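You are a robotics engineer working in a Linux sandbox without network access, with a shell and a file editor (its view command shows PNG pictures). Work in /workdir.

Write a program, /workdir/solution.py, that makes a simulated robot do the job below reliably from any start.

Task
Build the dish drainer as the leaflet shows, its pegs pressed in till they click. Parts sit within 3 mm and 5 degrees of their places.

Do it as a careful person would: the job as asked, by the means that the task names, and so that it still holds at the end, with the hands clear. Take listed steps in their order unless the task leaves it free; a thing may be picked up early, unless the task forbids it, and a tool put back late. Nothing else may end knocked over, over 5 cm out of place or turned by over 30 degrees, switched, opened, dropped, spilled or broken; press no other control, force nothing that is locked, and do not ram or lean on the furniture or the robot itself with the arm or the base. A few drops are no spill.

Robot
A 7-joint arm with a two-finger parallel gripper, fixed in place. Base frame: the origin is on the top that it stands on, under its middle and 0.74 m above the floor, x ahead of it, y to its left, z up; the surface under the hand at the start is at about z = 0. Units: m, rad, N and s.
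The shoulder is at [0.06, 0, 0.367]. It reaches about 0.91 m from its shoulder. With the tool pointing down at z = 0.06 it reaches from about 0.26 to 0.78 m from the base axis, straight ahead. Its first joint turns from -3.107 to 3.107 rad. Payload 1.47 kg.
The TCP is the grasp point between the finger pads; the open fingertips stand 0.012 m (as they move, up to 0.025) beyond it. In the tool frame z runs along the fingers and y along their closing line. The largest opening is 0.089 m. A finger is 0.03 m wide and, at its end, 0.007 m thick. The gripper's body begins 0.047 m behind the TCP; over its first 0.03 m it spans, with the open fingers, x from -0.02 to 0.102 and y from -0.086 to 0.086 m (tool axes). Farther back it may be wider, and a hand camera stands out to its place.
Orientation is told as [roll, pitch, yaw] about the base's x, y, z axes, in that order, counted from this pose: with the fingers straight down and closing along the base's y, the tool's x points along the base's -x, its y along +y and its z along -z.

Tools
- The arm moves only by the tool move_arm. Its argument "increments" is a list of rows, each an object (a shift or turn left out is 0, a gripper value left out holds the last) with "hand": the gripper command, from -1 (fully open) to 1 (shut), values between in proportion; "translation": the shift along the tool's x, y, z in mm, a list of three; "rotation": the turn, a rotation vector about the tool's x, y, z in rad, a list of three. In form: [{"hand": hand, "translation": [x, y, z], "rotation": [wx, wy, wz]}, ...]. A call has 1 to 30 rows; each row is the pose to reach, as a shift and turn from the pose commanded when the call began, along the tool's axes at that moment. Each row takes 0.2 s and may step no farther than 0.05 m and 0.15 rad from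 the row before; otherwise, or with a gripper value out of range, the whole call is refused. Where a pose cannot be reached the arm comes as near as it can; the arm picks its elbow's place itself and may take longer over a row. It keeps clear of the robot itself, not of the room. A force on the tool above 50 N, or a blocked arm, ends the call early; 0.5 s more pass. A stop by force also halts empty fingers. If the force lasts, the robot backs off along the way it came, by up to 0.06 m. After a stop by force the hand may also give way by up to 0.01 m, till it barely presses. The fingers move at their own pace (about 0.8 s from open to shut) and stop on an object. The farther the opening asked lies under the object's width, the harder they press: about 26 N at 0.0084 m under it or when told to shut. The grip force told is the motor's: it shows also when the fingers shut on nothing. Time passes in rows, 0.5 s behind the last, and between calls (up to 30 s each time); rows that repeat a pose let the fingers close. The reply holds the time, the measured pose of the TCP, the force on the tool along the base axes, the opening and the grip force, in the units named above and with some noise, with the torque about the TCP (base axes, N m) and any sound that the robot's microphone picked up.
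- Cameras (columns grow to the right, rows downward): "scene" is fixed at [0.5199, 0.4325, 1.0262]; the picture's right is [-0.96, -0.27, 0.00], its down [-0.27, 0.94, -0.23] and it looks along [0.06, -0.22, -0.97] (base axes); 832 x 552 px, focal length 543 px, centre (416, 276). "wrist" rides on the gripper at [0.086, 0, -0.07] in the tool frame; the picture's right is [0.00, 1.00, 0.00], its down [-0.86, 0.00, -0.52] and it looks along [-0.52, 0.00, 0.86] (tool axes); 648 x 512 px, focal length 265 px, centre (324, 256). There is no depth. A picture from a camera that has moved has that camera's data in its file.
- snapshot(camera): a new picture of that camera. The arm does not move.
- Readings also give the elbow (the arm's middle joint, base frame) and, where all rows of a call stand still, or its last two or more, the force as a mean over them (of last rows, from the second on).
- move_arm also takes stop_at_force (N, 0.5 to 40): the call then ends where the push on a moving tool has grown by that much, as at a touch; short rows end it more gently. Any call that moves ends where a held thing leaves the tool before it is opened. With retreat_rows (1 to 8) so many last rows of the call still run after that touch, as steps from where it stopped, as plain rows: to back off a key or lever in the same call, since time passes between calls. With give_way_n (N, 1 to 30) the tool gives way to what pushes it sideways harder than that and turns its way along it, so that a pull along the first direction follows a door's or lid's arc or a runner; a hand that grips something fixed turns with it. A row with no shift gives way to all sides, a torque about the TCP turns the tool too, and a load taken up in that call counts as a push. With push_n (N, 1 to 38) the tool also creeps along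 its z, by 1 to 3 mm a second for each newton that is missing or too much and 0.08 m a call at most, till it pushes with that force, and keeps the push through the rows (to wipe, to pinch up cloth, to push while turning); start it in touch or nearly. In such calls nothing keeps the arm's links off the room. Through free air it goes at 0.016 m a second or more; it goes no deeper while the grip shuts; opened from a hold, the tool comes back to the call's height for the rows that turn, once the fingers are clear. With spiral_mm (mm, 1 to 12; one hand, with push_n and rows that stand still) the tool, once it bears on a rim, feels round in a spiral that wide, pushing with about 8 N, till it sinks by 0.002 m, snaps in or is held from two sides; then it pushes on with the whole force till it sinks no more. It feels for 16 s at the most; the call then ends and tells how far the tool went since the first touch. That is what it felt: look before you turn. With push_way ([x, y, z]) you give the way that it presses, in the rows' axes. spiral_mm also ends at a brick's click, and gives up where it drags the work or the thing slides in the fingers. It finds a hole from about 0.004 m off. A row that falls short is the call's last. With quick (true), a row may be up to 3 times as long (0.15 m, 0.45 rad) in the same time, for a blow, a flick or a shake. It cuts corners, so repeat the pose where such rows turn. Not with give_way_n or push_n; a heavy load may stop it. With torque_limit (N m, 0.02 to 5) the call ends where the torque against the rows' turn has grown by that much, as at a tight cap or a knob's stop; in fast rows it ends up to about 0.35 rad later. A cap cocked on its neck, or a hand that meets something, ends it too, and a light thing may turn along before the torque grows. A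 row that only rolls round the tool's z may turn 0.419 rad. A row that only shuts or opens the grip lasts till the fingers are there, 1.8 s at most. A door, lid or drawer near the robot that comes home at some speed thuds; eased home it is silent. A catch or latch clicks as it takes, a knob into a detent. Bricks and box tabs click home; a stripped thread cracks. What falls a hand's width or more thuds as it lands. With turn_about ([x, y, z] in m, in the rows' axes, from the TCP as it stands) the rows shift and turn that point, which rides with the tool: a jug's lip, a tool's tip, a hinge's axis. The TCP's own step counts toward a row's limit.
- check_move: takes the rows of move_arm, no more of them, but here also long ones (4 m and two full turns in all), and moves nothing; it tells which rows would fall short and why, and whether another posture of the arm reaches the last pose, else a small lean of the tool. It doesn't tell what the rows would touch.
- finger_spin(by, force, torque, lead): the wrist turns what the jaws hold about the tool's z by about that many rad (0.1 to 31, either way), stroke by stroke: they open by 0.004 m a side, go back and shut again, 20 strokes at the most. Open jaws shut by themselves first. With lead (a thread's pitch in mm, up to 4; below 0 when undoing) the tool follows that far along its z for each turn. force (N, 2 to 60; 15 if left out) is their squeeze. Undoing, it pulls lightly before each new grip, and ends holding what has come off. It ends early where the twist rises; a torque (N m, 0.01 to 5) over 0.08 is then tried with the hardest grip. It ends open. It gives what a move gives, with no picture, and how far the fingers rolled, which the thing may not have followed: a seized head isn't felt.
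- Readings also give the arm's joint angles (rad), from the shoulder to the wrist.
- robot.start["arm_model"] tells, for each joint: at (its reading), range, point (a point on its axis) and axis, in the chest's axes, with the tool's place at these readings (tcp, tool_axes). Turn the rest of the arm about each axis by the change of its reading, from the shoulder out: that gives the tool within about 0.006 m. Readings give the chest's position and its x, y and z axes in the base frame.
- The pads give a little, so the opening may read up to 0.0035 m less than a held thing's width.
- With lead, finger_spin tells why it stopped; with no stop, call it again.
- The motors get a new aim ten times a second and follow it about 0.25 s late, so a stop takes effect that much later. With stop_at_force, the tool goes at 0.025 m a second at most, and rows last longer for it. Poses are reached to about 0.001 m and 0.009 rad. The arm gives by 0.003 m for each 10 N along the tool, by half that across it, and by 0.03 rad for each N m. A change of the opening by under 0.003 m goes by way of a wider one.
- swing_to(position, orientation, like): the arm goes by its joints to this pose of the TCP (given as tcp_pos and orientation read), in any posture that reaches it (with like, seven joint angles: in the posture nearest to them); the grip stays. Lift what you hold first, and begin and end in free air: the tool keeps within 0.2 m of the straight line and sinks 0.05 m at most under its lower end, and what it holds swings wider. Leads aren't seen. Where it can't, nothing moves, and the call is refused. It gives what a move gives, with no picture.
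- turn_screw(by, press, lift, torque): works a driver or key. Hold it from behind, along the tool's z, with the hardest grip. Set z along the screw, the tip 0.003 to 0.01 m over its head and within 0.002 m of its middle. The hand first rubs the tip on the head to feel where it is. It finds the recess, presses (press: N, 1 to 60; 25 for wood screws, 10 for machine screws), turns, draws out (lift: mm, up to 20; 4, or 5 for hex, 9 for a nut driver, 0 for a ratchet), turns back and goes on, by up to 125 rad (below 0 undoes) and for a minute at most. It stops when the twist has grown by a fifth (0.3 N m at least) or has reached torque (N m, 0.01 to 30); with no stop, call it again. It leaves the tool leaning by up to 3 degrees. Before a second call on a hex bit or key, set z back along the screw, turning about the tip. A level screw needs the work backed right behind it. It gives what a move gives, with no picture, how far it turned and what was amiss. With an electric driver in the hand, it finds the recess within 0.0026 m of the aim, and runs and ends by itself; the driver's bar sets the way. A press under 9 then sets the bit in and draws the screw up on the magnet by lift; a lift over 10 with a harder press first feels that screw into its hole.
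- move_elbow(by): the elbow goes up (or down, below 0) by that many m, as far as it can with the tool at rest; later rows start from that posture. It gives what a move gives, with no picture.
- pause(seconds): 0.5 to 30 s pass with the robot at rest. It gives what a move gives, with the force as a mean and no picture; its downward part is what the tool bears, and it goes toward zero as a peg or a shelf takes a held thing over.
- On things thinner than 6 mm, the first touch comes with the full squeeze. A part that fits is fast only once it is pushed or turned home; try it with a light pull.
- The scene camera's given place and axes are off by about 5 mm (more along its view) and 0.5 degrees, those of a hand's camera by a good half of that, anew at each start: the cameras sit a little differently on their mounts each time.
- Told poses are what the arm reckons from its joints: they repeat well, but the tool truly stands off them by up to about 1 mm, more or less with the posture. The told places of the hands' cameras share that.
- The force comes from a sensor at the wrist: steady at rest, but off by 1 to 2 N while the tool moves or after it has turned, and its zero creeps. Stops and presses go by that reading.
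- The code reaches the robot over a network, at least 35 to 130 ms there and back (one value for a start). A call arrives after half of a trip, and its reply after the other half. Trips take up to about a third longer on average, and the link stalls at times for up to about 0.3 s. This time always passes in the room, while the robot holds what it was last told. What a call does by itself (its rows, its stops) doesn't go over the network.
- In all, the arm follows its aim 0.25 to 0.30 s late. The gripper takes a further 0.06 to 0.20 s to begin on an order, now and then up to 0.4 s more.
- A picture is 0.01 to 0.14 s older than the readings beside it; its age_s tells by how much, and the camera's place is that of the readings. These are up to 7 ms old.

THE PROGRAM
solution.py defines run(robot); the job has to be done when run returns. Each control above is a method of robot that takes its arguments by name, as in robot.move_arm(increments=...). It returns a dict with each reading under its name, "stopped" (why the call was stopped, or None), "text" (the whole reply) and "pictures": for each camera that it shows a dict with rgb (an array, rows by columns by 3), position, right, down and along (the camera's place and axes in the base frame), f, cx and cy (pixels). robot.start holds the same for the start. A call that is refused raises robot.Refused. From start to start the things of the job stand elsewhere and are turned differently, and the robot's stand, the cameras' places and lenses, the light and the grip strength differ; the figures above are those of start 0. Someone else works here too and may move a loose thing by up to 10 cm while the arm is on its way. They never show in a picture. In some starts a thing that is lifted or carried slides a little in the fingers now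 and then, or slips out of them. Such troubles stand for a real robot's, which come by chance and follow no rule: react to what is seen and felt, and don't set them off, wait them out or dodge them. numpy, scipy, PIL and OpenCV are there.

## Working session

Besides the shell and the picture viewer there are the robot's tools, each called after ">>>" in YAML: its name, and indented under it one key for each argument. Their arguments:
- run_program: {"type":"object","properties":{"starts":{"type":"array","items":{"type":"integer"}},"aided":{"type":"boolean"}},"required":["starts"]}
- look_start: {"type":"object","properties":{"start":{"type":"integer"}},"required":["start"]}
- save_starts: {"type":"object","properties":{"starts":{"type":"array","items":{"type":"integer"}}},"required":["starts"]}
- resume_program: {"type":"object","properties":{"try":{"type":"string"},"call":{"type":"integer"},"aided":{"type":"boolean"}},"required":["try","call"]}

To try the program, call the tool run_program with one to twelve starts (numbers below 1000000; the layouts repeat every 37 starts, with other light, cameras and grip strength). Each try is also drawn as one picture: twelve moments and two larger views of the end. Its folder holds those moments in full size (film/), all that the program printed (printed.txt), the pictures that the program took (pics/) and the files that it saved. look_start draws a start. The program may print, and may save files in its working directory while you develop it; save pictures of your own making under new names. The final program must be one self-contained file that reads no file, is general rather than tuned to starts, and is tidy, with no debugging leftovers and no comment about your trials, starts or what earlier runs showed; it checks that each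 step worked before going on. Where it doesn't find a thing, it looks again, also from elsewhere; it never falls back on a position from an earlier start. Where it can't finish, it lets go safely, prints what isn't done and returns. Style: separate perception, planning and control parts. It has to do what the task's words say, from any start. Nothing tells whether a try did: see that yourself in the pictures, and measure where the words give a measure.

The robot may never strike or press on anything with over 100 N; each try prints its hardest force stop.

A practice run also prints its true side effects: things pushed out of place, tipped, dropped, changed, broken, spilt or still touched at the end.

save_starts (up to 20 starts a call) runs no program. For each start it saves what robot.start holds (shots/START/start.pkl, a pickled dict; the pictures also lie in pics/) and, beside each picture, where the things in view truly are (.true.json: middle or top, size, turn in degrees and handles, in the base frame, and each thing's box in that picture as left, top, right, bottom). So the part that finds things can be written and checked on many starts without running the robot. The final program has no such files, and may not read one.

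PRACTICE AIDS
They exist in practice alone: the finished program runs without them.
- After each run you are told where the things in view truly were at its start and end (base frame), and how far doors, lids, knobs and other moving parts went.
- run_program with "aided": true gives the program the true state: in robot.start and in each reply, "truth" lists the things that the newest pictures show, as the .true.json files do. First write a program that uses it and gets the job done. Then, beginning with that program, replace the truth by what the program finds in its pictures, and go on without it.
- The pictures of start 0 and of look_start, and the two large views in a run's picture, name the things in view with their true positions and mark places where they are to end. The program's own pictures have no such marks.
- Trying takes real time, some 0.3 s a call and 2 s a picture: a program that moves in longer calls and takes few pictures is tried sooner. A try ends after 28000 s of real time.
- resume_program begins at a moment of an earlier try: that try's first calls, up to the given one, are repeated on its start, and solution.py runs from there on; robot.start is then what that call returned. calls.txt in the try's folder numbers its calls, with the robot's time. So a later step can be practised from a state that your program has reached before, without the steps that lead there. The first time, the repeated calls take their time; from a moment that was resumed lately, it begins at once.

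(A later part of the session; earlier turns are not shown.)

View /tmp/m0.jpg

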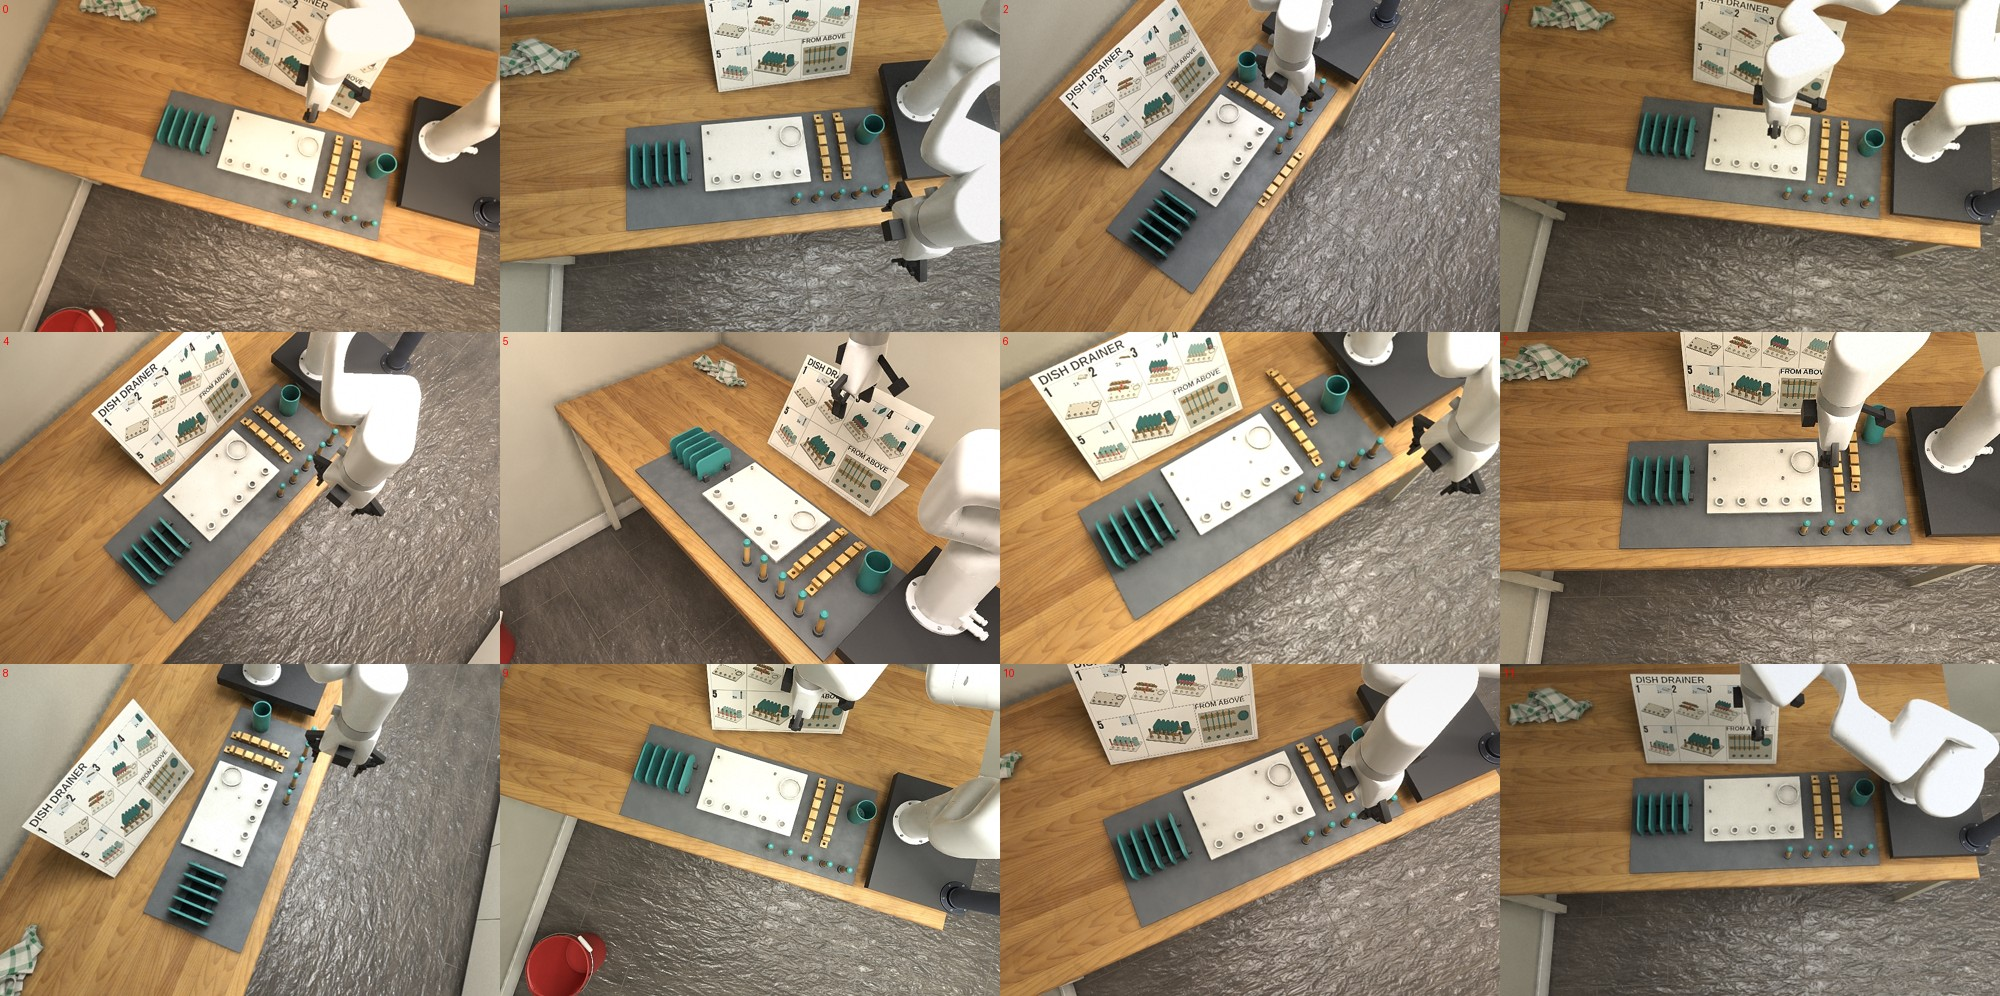

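View /tmp/m12.jpg

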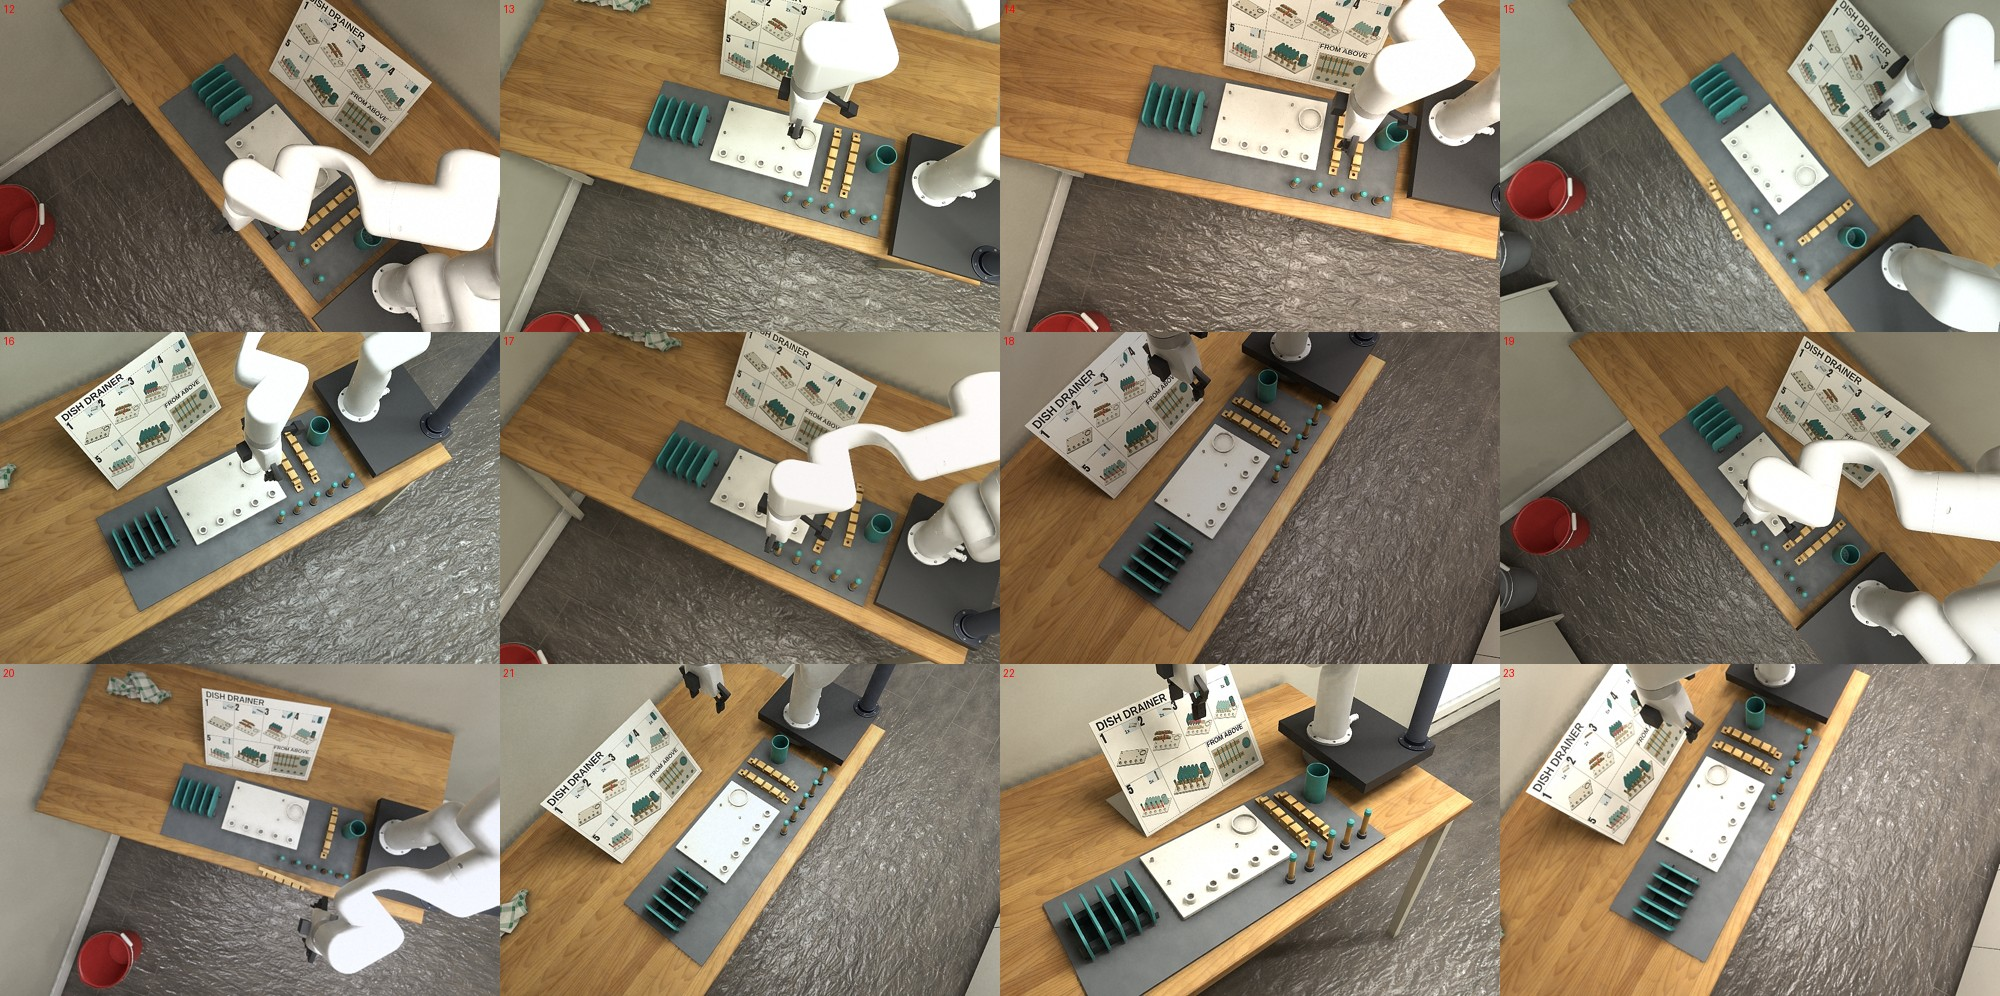

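View /tmp/m24.jpg

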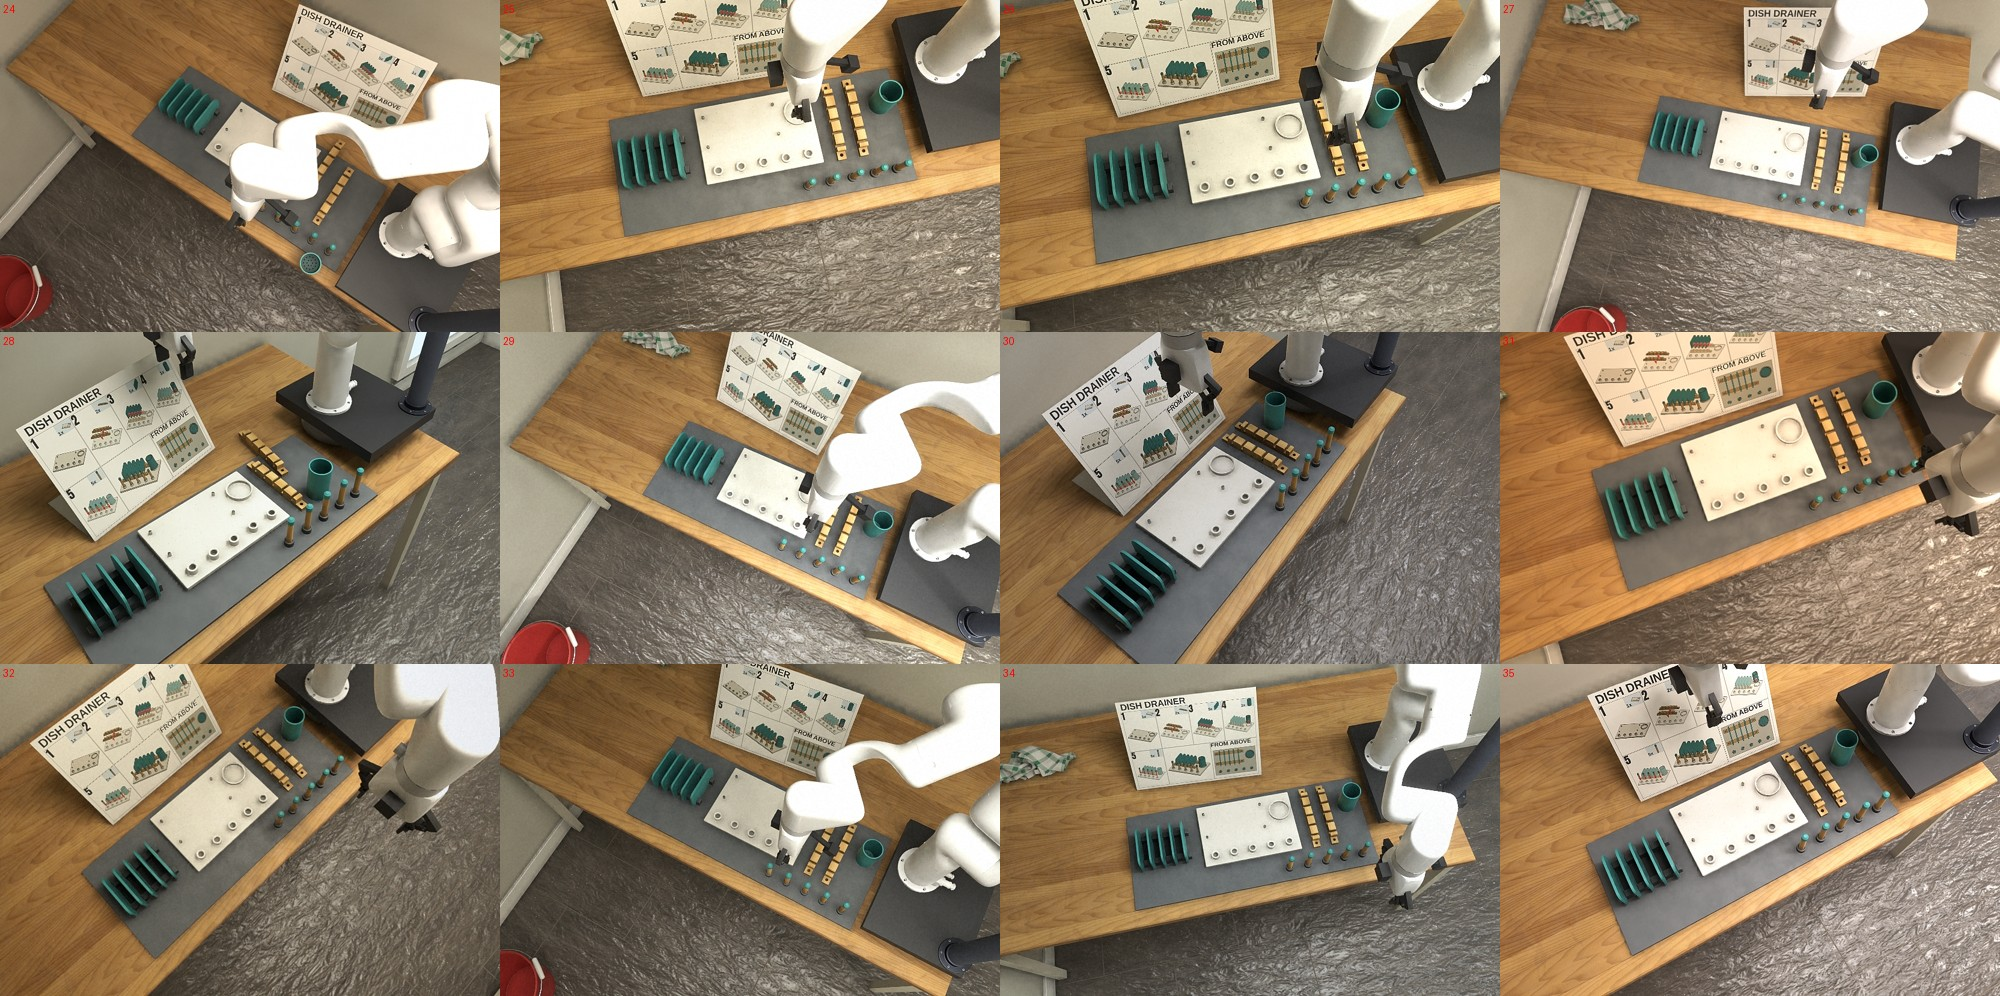

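```bash
cd /workdir; cat > /tmp/m2.py <<'E'
import pickle,json,numpy as np
from PIL import Image, ImageDraw
M=Image.new('RGB',(4*480,3*480))
for i,s in enumerate([2,6,7,15,17,20,22,24,27,28]):
    t=json.load(open(f'shots/{s}/pics/000_scene.true.json'))['things']
    b=[]
    for x in t:
        if x['name'] in('slotted rail','cutlery pot'):
            print(s,x); b.append(x['box'])
    b=np.array(b); c=(b[:,:2].min(0)+b[:,2:].max(0))/2; r=max(b[:,2:].max(0)-b[:,:2].min(0))/2+15
    im=Image.open(f'shots/{s}/pics/000_scene.png').crop((c[0]-r,c[1]-r,c[0]+r,c[1]+r)).resize((480,480),Image.LANCZOS)
    ImageDraw.Draw(im).text((3,3),str(s),fill='red')
    M.paste(im,(i%4*480,i//4*480))
M.save('/tmp/a.jpg',quality=92)
E
python3 /tmp/m2.py
```

```text
2 {'name': 'slotted rail', 'centre': [0.33, -0.02, 0.022], 'size': [0.208, 0.022, 0.028], 'yaw': -90.0, 'tilt': 0, 'foot_top_z': [0.008, 0.036], 'box': [378, 134, 475, 201]}
2 {'name': 'slotted rail', 'centre': [0.494, 0.187, 0.014], 'size': [0.208, 0.022, 0.028], 'yaw': 177.0, 'tilt': 0, 'foot_top_z': [0.0, 0.028], 'box': [429, 248, 508, 345]}
2 {'name': 'cutlery pot', 'centre': [0.269, -0.094, 0.056], 'size': [0.058, 0.058, 0.095], 'yaw': 66.0, 'tilt': 0, 'foot_top_z': [0.008, 0.103], 'box': [396, 84, 428, 138]}
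6 {'name': 'slotted rail', 'centre': [0.33, 0.08, 0.022], 'size': [0.208, 0.022, 0.028], 'yaw': -90.0, 'tilt': 0, 'foot_top_z': [0.008, 0.036], 'box': [451, 117, 537, 226]}
6 {'name': 'slotted rail', 'centre': [0.278, -0.021, 0.022], 'size': [0.208, 0.022, 0.028], 'yaw': -87.0, 'tilt': 0, 'foot_top_z': [0.008, 0.036], 'box': [442, 60, 529, 160]}
6 {'name': 'cutlery pot', 'centre': [0.198, 0.055, 0.056], 'size': [0.058, 0.058, 0.095], 'yaw': -180.0, 'tilt': 0, 'foot_top_z': [0.008, 0.103], 'box': [533, 72, 581, 137]}
7 {'name': 'slotted rail', 'centre': [0.33, 0.03, 0.022], 'size': [0.208, 0.022, 0.028], 'yaw': -90.0, 'tilt': 0, 'foot_top_z': [0.008, 0.036], 'box': [549, 197, 574, 302]}
7 {'name': 'slotted rail', 'centre': [0.282, -0.03, 0.022], 'size': [0.208, 0.022, 0.028], 'yaw': -91.0, 'tilt': 0, 'foot_top_z': [0.008, 0.036], 'box': [578, 156, 600, 266]}
7 {'name': 'cutlery pot', 'centre': [0.22, -0.105, 0.053], 'size': [0.058, 0.058, 0.095], 'yaw': -2.0, 'tilt': 16, 'foot_top_z': [-0.001, 0.107], 'box': [601, 121, 643, 187]}
15 {'name': 'slotted rail', 'centre': [0.496, 0.306, 0.014], 'size': [0.208, 0.022, 0.028], 'yaw': 171.0, 'tilt': 0, 'foot_top_z': [0.0, 0.028], 'box': [344, 298, 404, 400]}
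15 {'name': 'slotted rail', 'centre': [0.272, 0.08, 0.022], 'size': [0.208, 0.022, 0.028], 'yaw': -90.0, 'tilt': 0, 'foot_top_z': [0.008, 0.036], 'box': [494, 331, 588, 409]}
15 {'name': 'cutlery pot', 'centre': [0.198, 0.055, 0.056], 'size': [0.058, 0.058, 0.095], 'yaw': -180.0, 'tilt': 0, 'foot_top_z': [0.008, 0.103], 'box': [561, 377, 610, 413]}
17 {'name': 'slotted rail', 'centre': [0.33, 0.03, 0.022], 'size': [0.208, 0.022, 0.028], 'yaw': -90.0, 'tilt': 0, 'foot_top_z': [0.008, 0.036], 'box': [520, 300, 562, 370]}
17 {'name': 'slotted rail', 'centre': [0.273, -0.024, 0.022], 'size': [0.208, 0.022, 0.028], 'yaw': 100.0, 'tilt': 0, 'foot_top_z': [0.008, 0.036], 'box': [570, 251, 606, 359]}
17 {'name': 'cutlery pot', 'centre': [0.198, 0.005, 0.056], 'size': [0.058, 0.058, 0.095], 'yaw': -180.0, 'tilt': 0, 'foot_top_z': [0.008, 0.103], 'box': [605, 302, 653, 351]}
20 {'name': 'slotted rail', 'centre': [0.396, 0.254, 0.011], 'size': [0.208, 0.022, 0.028], 'yaw': 175.0, 'tilt': 90, 'foot_top_z': [0.0, 0.022], 'box': [430, 336, 517, 377]}
20 {'name': 'slotted rail', 'centre': [0.272, 0.03, 0.022], 'size': [0.208, 0.022, 0.028], 'yaw': -90.0, 'tilt': 0, 'foot_top_z': [0.008, 0.036], 'box': [532, 238, 563, 324]}
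20 {'name': 'cutlery pot', 'centre': [0.198, 0.005, 0.056], 'size': [0.058, 0.058, 0.095], 'yaw': -180.0, 'tilt': 0, 'foot_top_z': [0.008, 0.103], 'box': [567, 260, 609, 292]}
22 {'name': 'slotted rail', 'centre': [0.33, 0.13, 0.022], 'size': [0.208, 0.022, 0.028], 'yaw': -90.0, 'tilt': 0, 'foot_top_z': [0.008, 0.036], 'box': [424, 219, 518, 309]}
22 {'name': 'slotted rail', 'centre': [0.275, 0.146, 0.022], 'size': [0.208, 0.022, 0.028], 'yaw': 92.0, 'tilt': 0, 'foot_top_z': [0.008, 0.036], 'box': [455, 212, 548, 297]}
22 {'name': 'cutlery pot', 'centre': [0.198, 0.105, 0.056], 'size': [0.058, 0.058, 0.095], 'yaw': -180.0, 'tilt': 0, 'foot_top_z': [0.008, 0.103], 'box': [505, 164, 548, 233]}
24 {'name': 'slotted rail', 'centre': [0.343, -0.084, 0.022], 'size': [0.208, 0.022, 0.028], 'yaw': 89.0, 'tilt': 0, 'foot_top_z': [0.008, 0.036], 'box': [528, 232, 575, 303]}
24 {'name': 'slotted rail', 'centre': [0.272, -0.02, 0.022], 'size': [0.208, 0.022, 0.028], 'yaw': -90.0, 'tilt': 0, 'foot_top_z': [0.008, 0.036], 'box': [519, 277, 589, 376]}
24 {'name': 'cutlery pot', 'centre': [0.225, 0.197, 0.052], 'size': [0.058, 0.058, 0.095], 'yaw': -87.0, 'tilt': 10, 'foot_top_z': [0.0, 0.104], 'box': [499, 420, 535, 456]}
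27 {'name': 'slotted rail', 'centre': [0.33, 0.08, 0.022], 'size': [0.208, 0.022, 0.028], 'yaw': -90.0, 'tilt': 0, 'foot_top_z': [0.008, 0.036], 'box': [517, 214, 545, 317]}
27 {'name': 'slotted rail', 'centre': [0.255, 0.078, 0.022], 'size': [0.208, 0.022, 0.028], 'yaw': -90.0, 'tilt': 0, 'foot_top_z': [0.008, 0.036], 'box': [554, 220, 583, 323]}
27 {'name': 'cutlery pot', 'centre': [0.198, 0.055, 0.056], 'size': [0.058, 0.058, 0.095], 'yaw': -180.0, 'tilt': 0, 'foot_top_z': [0.008, 0.103], 'box': [583, 240, 630, 280]}
28 {'name': 'slotted rail', 'centre': [0.33, 0.08, 0.022], 'size': [0.208, 0.022, 0.028], 'yaw': -90.0, 'tilt': 0, 'foot_top_z': [0.008, 0.036], 'box': [410, 214, 511, 299]}
28 {'name': 'slotted rail', 'centre': [0.274, -0.036, 0.022], 'size': [0.208, 0.022, 0.028], 'yaw': 84.0, 'tilt': 0, 'foot_top_z': [0.008, 0.036], 'box': [397, 162, 480, 242]}
28 {'name': 'cutlery pot', 'centre': [0.266, 0.165, 0.056], 'size': [0.058, 0.058, 0.095], 'yaw': -24.0, 'tilt': 0, 'foot_top_z': [0.008, 0.103], 'box': [508, 210, 554, 281]}
```

View /tmp/a.jpg

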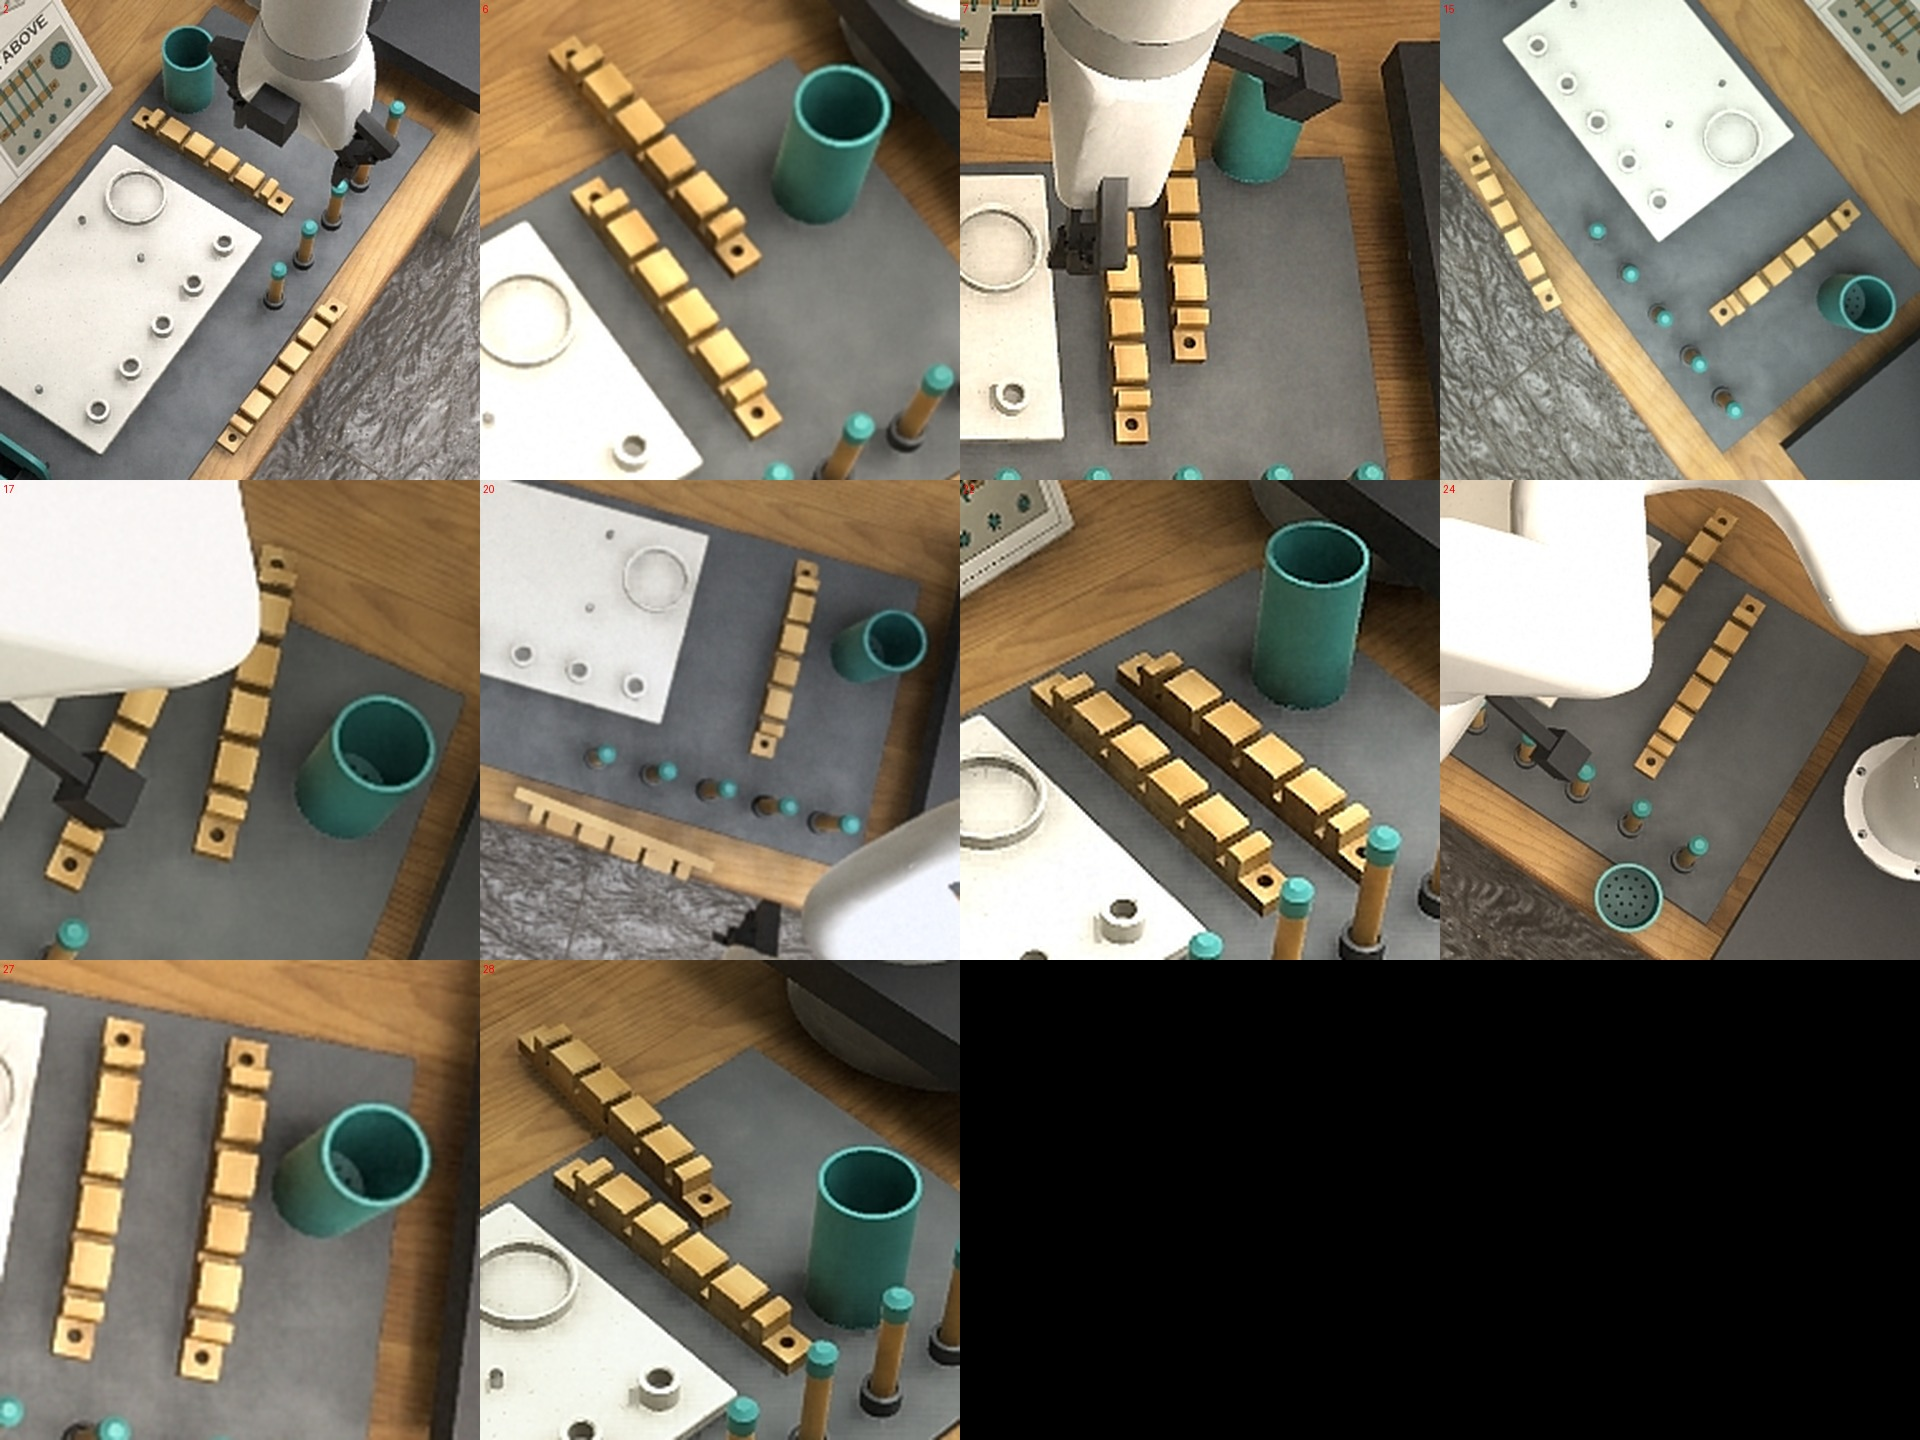

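```bash
mkdir -p /workdir/dev; cd /workdir; cat > dev/lib0.py <<'E'
import numpy as np, math, pickle
from scipy.spatial.transform import Rotation as Rot
DOWN=np.diag([-1.,1.,-1.])
def rv(v): return Rot.from_rotvec(v).as_matrix()
def Rx(a): return rv([a,0,0])
def Ry(a): return rv([0,a,0])
def Rz(a): return rv([0,0,a])
def rpy2R(o): return Rot.from_euler('xyz',o).as_matrix()@DOWN
def R2rpy(R): return Rot.from_matrix(R@DOWN.T).as_euler('xyz')
class Arm:
    def __init__(s,robot):
        s.r=robot; s.last=robot.start
        s.p=np.array(s.last['tcp_pos']); s.R=rpy2R(s.last['orientation']); s.hand=-1
        s.shots=[]
    def meas(s): return np.array(s.last['tcp_pos']), rpy2R(s.last['orientation'])
    def rows(s,way,step=0.045,turn=0.14):
        out=[]; p0,R0=s.p,s.R
        for p,R in way:
            p=np.array(p,float); w=Rot.from_matrix(R0.T@R).as_rotvec()
            n=max(1,int(math.ceil(max(np.linalg.norm(p-p0)/step,np.linalg.norm(w)/turn))))
            for i in range(1,n+1): out.append((p0+(p-p0)*i/n,R0@rv(w*i/n)))
            p0,R0=p,R
        return out
    def send(s,poses,hand=None,**kw):
        if hand is not None: s.hand=hand
        for k in range(0,len(poses),30):
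            ch=poses[k:k+30]
            inc=[dict(hand=float(s.hand),translation=[float(x) for x in s.R.T@(p-s.p)*1000],rotation=[float(x) for x in Rot.from_matrix(s.R.T@R).as_rotvec()]) for p,R in ch]
            s.last=s.r.move_arm(increments=inc,**kw)
            s.p,s.R=ch[-1]
            pm,Rm=s.meas()
            if s.last['stopped'] or np.linalg.norm(pm-s.p)>0.003:
                print('!!',s.last['text']); s.p,s.R=pm,Rm
                break
        return s.last
    def go(s,p,R=None,hand=None,step=0.045,**kw):
        return s.send(s.rows([(p,s.R if R is None else R)],step),hand,**kw)
    def snap(s,cam='wrist',name=''):
        r=s.r.snapshot(camera=cam)
        s.shots.append((name,cam,r))
        return r
    def save(s): pickle.dump(s.shots,open('shots.pkl','wb'))
E
cat > solution.py <<'E'
import sys,os
sys.path.insert(0,'/workdir/dev')
from lib0 import *
def run(robot):
    print(os.getcwd(), [m for m in dir(robot) if not m.startswith('_')])
    a=Arm(robot)
    r=a.go([0.46,0.10,0.3],DOWN); print(r['text'], r.keys(), list(r['pictures']))
    r=a.snap(); print(r['text'])
    Rl=Rz(-np.pi/2)@Ry(-0.45)@DOWN
    for i,(x,z) in enumerate([(0.49,0.22),(0.59,0.22),(0.39,0.22)]):
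        r=a.go([x,-0.07,z],Rl); print(r['text']); a.snap(name='leaf')
    a.go([0.5,0.1,0.25],DOWN)
    for p in ([0.55,0.13,0.15],[0.45,0.13,0.10],[0.6,0.13,0.09],[0.70,0.14,0.13]):
        r=a.go(p,DOWN); print(r['text']); a.snap()
    a.go([0.5,0.1,0.25],DOWN)
    a.save()
E
```

```text
(no output)
```

>>> run_program:
  starts: [0]
  aided: true

```text
start 0: the program ran to its end; ended at 18 s after 18 calls; force stops 0; side effects: none; picture: runs/003_start0/film.png
truly, at the start (base frame, m): slotted rail middle [0.33, 0.13, 0.022], turned -90.0 degrees; slotted rail middle [0.272, 0.13, 0.022], turned -90.0 degrees; plate fin middle [0.87, 0.145, 0.048], turned -180.0 degrees; plate fin middle [0.836, 0.145, 0.048], turned -180.0 degrees; plate fin middle [0.802, 0.145, 0.048], turned -180.0 degrees; plate fin middle [0.768, 0.145, 0.048], turned -180.0 degrees; plate fin middle [0.734, 0.145, 0.048], turned -180.0 degrees; cutlery pot middle [0.198, 0.105, 0.056], turned -180.0 degrees; cup peg middle [0.43, 0.282, 0.054], turned -180.0 degrees; cup peg middle [0.372, 0.282, 0.054], turned -180.0 degrees; cup peg middle [0.314, 0.282, 0.054], turned -180.0 degrees; cup peg middle [0.256, 0.282, 0.054], turned -180.0 degrees; cup peg middle [0.198, 0.282, 0.054], turned -180.0 degrees; drainer base middle [0.53, 0.13, 0.024], turned -180.0 degrees; grey work board middle [0.53, 0.165, 0.016], turned -180.0 degrees; dish drainer leaflet middle [0.487, -0.188, 0.133], turned 167.0 degrees
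truly, at the end (base frame, m): slotted rail middle [0.33, 0.13, 0.022], turned -90.0 degrees; slotted rail middle [0.272, 0.13, 0.022], turned -90.0 degrees; plate fin middle [0.87, 0.145, 0.048], turned -180.0 degrees; plate fin middle [0.836, 0.145, 0.048], turned -180.0 degrees; plate fin middle [0.802, 0.145, 0.048], turned -180.0 degrees; plate fin middle [0.768, 0.145, 0.048], turned -180.0 degrees; plate fin middle [0.734, 0.145, 0.048], turned -180.0 degrees; cutlery pot middle [0.198, 0.105, 0.056], turned -180.0 degrees; cup peg middle [0.43, 0.282, 0.054], turned -180.0 degrees; cup peg middle [0.372, 0.282, 0.054], turned -180.0 degrees; cup peg middle [0.314, 0.282, 0.054], turned -180.0 degrees; cup peg middle [0.256, 0.282, 0.054], turned -180.0 degrees; cup peg middle [0.198, 0.282, 0.054], turned -180.0 degrees; drainer base middle [0.53, 0.13, 0.024], turned -180.0 degrees; grey work board middle [0.53, 0.165, 0.016], turned -180.0 degrees; dish drainer leaflet middle [0.487, -0.188, 0.133], turned 167.0 degrees
orce: [-1.4, 3.2, -2.4]
wrist_torque: [-0.6, -0.18, 0.1]
width: 0.0888
gripper_force: 0.2
joint angles: [0.827, 0.529, -0.899, 1.96, -0.054, 0.836, -1.534]
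elbow: [0.209, 0.102, 0.6031]
joints allow a turn about the tool's z of: [5.236, -1.745]
chest position: [0.0001, -0.0, 0.367]
chest axes: [[1.0, 0.0, 0.0], [0.0, 1.0, 0.0], [0.0, 0.0, 1.0]]
t: 6.9
tcp_pos: [0.3898, -0.07, 0.2188]
orientation: [0.004, -0.445, -1.567]
ft_force: [-1.3, 3.1, -3.1]
wrist_torque: [-0.63, -0.15, 0.09]
width: 0.0888
gripper_force: 0.2
joint angles: [1.086, -0.471, -1.028, 2.63, -0.986, 1.107, -0.831]
elbow: [0.049, -0.1171, 0.6401]
joints allow a turn about the tool's z of: [4.014, -2.443]
chest position: [0.0001, -0.0, 0.367]
chest axes: [[1.0, 0.0, 0.0], [0.0, 1.0, 0.0], [0.0, 0.0, 1.0]]
t: 11.4
tcp_pos: [0.5505, 0.1298, 0.1504]
orientation: [0.002, 0.002, 0.002]
ft_force: [0.1, 0.3, 0.1]
wrist_torque: [-0.06, 0.01, 0.01]
width: 0.0888
gripper_force: 0.0
joint angles: [2.346, -0.848, -1.958, 2.018, -0.969, 1.0, -2.251]
elbow: [0.258, -0.132, 0.5461]
joints allow a turn about the tool's z of: [5.76, -0.873]
chest position: [0.0001, -0.0, 0.367]
chest axes: [[1.0, 0.0001, 0.0], [-0.0001, 1.0, 0.0], [0.0, 0.0, 1.0]]
t: 12.8
tcp_pos: [0.4495, 0.1299, 0.1003]
orientation: [0.002, -0.002, 0.002]
ft_force: [0.0, 0.4, 0.0]
wrist_torque: [-0.06, 0.0, 0.01]
width: 0.0888
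gripper_force: 0.0
joint angles: [2.224, -0.761, -1.969, 2.374, -1.117, 0.784, -2.049]
elbow: [0.23, -0.1428, 0.565]
joints allow a turn about the tool's z of: [5.585, -1.047]
chest position: [0.0001, -0.0, 0.367]
chest axes: [[1.0, 0.0, 0.0], [0.0, 1.0, 0.0], [0.0, 0.0, 1.0]]
t: 14.3
tcp_pos: [0.6001, 0.1298, 0.0894]
orientation: [0.002, 0.003, 0.002]
ft_force: [0.1, 0.2, 0.1]
wrist_torque: [-0.02, 0.0, 0.01]
width: 0.0888
gripper_force: 0.0
joint angles: [2.524, -1.026, -2.124, 1.798, -1.059, 0.983, -2.281]
elbow: [0.3019, -0.117, 0.4951]
joints allow a turn about the tool's z of: [5.76, -0.873]
chest position: [0.0001, -0.0, 0.367]
chest axes: [[1.0, 0.0, 0.0], [0.0, 1.0, 0.0], [0.0, 0.0, 1.0]]
t: 15.7
tcp_pos: [0.7003, 0.1401, 0.1303]
orientation: [0.002, 0.002, 0.002]
ft_force: [0.2, 0.2, 0.1]
wrist_torque: [-0.02, 0.03, 0.0]
width: 0.0888
gripper_force: 0.1
joint angles: [2.756, -1.171, -2.121, 1.274, -0.99, 1.216, -2.477]
elbow: [0.337, -0.0641, 0.4561]
joints allow a turn about the tool's z of: [5.76, -0.524]
chest position: [0.0001, -0.0, 0.367]
chest axes: [[1.0, 0.0, 0.0], [0.0, 1.0, 0.0], [0.0, 0.0, 1.0]]
```

```bash
cd /workdir; ls -R runs | head -60; head -50 runs/003_start0/printed.txt; cat runs/003_start0/calls.txt; ls
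```

```text
runs:
003_start0

runs/003_start0:
calls.txt
film
film.png
pics
printed.txt
shots.pkl
solution.py

runs/003_start0/film:
00_0s.png
01_0s.png
02_5s.png
03_5s.png
04_5s.png
05_11s.png
06_11s.png
07_18s.png
08_18s.png
09_18s.png
10_18s.png
11_18s.png

runs/003_start0/pics:
000_scene.json
000_scene.png
000_wrist.json
000_wrist.png
002_wrist.json
002_wrist.png
004_wrist.json
004_wrist.png
007_wrist.json
007_wrist.png
009_wrist.json
009_wrist.png
013_wrist.json
013_wrist.png
015_wrist.json
015_wrist.png
017_wrist.json
017_wrist.png
019_wrist.json
019_wrist.png
/workdir/runs/003_start0 ['Refused', 'start']
t: 0.8
tcp_pos: [0.4601, 0.0992, 0.3]
orientation: [-0.002, 0.0, -0.002]
ft_force: [-0.1, 0.0, -0.4]
wrist_torque: [0.0, -0.01, 0.01]
width: 0.0888
gripper_force: 0.1
joint angles: [1.593, -0.525, -1.211, 2.265, -0.545, 1.14, -2.461]
elbow: [0.1119, -0.1299, 0.6301]
joints allow a turn about the tool's z of: [5.934, -0.873]
chest position: [0.0001, -0.0, 0.367]
chest axes: [[1.0, 0.0, 0.0], [0.0, 1.0, 0.0], [0.0, 0.0, 1.0]] dict_keys(['stopped', 'text', 't', 'tcp_pos', 'orientation', 'ft_force', 'wrist_torque', 'width', 'gripper_force', 'joint angles', 'elbow', "joints allow a turn about the tool's z of", 'chest position', 'chest axes', 'truth', 'pictures']) []
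taken
t: 4.0
tcp_pos: [0.4899, -0.0693, 0.2197]
orientation: [-0.002, -0.447, -1.569]
ft_force: [-1.4, 4.0, -2.8]
wrist_torque: [-0.7, -0.18, 0.11]
width: 0.0888
gripper_force: 0.0
joint angles: [1.227, 0.183, -1.225, 2.346, -0.396, 0.777, -1.276]
elbow: [0.131, 0.0501, 0.652]
joints allow a turn about the tool's z of: [5.411, -1.745]
chest position: [0.0001, -0.0, 0.367]
chest axes: [[1.0, 0.0, 0.0], [0.0, 1.0, -0.0001], [0.0, 0.0001, 1.0]]
t: 5.2
tcp_pos: [0.5902, -0.0702, 0.2201]
orientation: [-0.003, -0.447, -1.571]
ft_force: [-1.4, 3.2, -2.4]
wrist_torque: [-0.6, -0.18, 0.1]
width: 0.0888
gripper_force: 0.2
joint angles: [0.827, 0.529, -0.899, 1.96, -0.054, 0.836, -1.534]
elbow: [0.209, 0.102, 0.6031]
joints allow a turn about the tool's z of: [5.236, -1.745]
chest position: [0.0001, -0.0, 0.367]
chest axes: [[1.0, 0.0, 0.0], [0.0, 1.0, 0.0], [0.0, 0.0, 1.0]]
t: 6.9
tcp_pos: [0.3898, -0.07, 0.2188]
orientation: [0.004, -0.445, -1.567]
ft_force: [-1.3, 3.1, -3.1]
wrist_torque: [-0.63, -0.15, 0.09]
width: 0.0888
gripper_force: 0.2
joint angles: [1.086, -0.471, -1.028, 2.63, -0.986, 1.107, -0.831]
elbow: [0.049, -0.1171, 0.6401]
joints allow a turn about the tool's z of: [4.014, -2.443]
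chest position: [0.0001, -0.0, 0.367]
chest axes: [[1.0, 0.0, 0.0], [0.0, 1.0, 0.0], [0.0, 0.0, 1.0]]
1 0.8 s move_arm
2 0.9 s snapshot
3 4.0 s move_arm
4 4.0 s snapshot
5 5.2 s move_arm
6 5.3 s snapshot
7 6.9 s move_arm
8 7.1 s snapshot
9 10.2 s move_arm
10 11.4 s move_arm
11 11.5 s snapshot
12 12.8 s move_arm
13 12.9 s snapshot
14 14.3 s move_arm
15 14.3 s snapshot
16 15.7 s move_arm
17 15.8 s snapshot
18 17.6 s move_arm
dev
pics
runs
shots
solution.py
start0
```

```bash
cd /workdir; cat > dev/mont.py <<'E'
import sys
from PIL import Image, ImageDraw
def mont(files,out,cols=2,scale=1.5,crop=None):
    ims=[Image.open(f).convert('RGB') for f in files]
    if crop: ims=[i.crop(crop) for i in ims]
    ims=[i.resize((int(i.width*scale),int(i.height*scale)),Image.LANCZOS) for i in ims]
    w=max(i.width for i in ims); h=max(i.height for i in ims)
    M=Image.new('RGB',(w*cols,h*((len(ims)+cols-1)//cols)))
    for k,(i,f) in enumerate(zip(ims,files)):
        ImageDraw.Draw(i).text((3,3),f[-40:],fill='red'); M.paste(i,(k%cols*w,k//cols*h))
    M.save(out,quality=92)
if __name__=='__main__':
    mont(sys.argv[4:],sys.argv[1],int(sys.argv[2]),float(sys.argv[3]))
E
P=runs/003_start0/pics; python3 -c "
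from PIL import Image
Image.open('$P/004_wrist.png').resize((1620,1280),Image.LANCZOS).save('/tmp/a.jpg',quality=92)"; python3 dev/mont.py /tmp/b.jpg 2 1.4 $P/013_wrist.png $P/015_wrist.png $P/017_wrist.png $P/019_wrist.png
```

```text
(no output)
```

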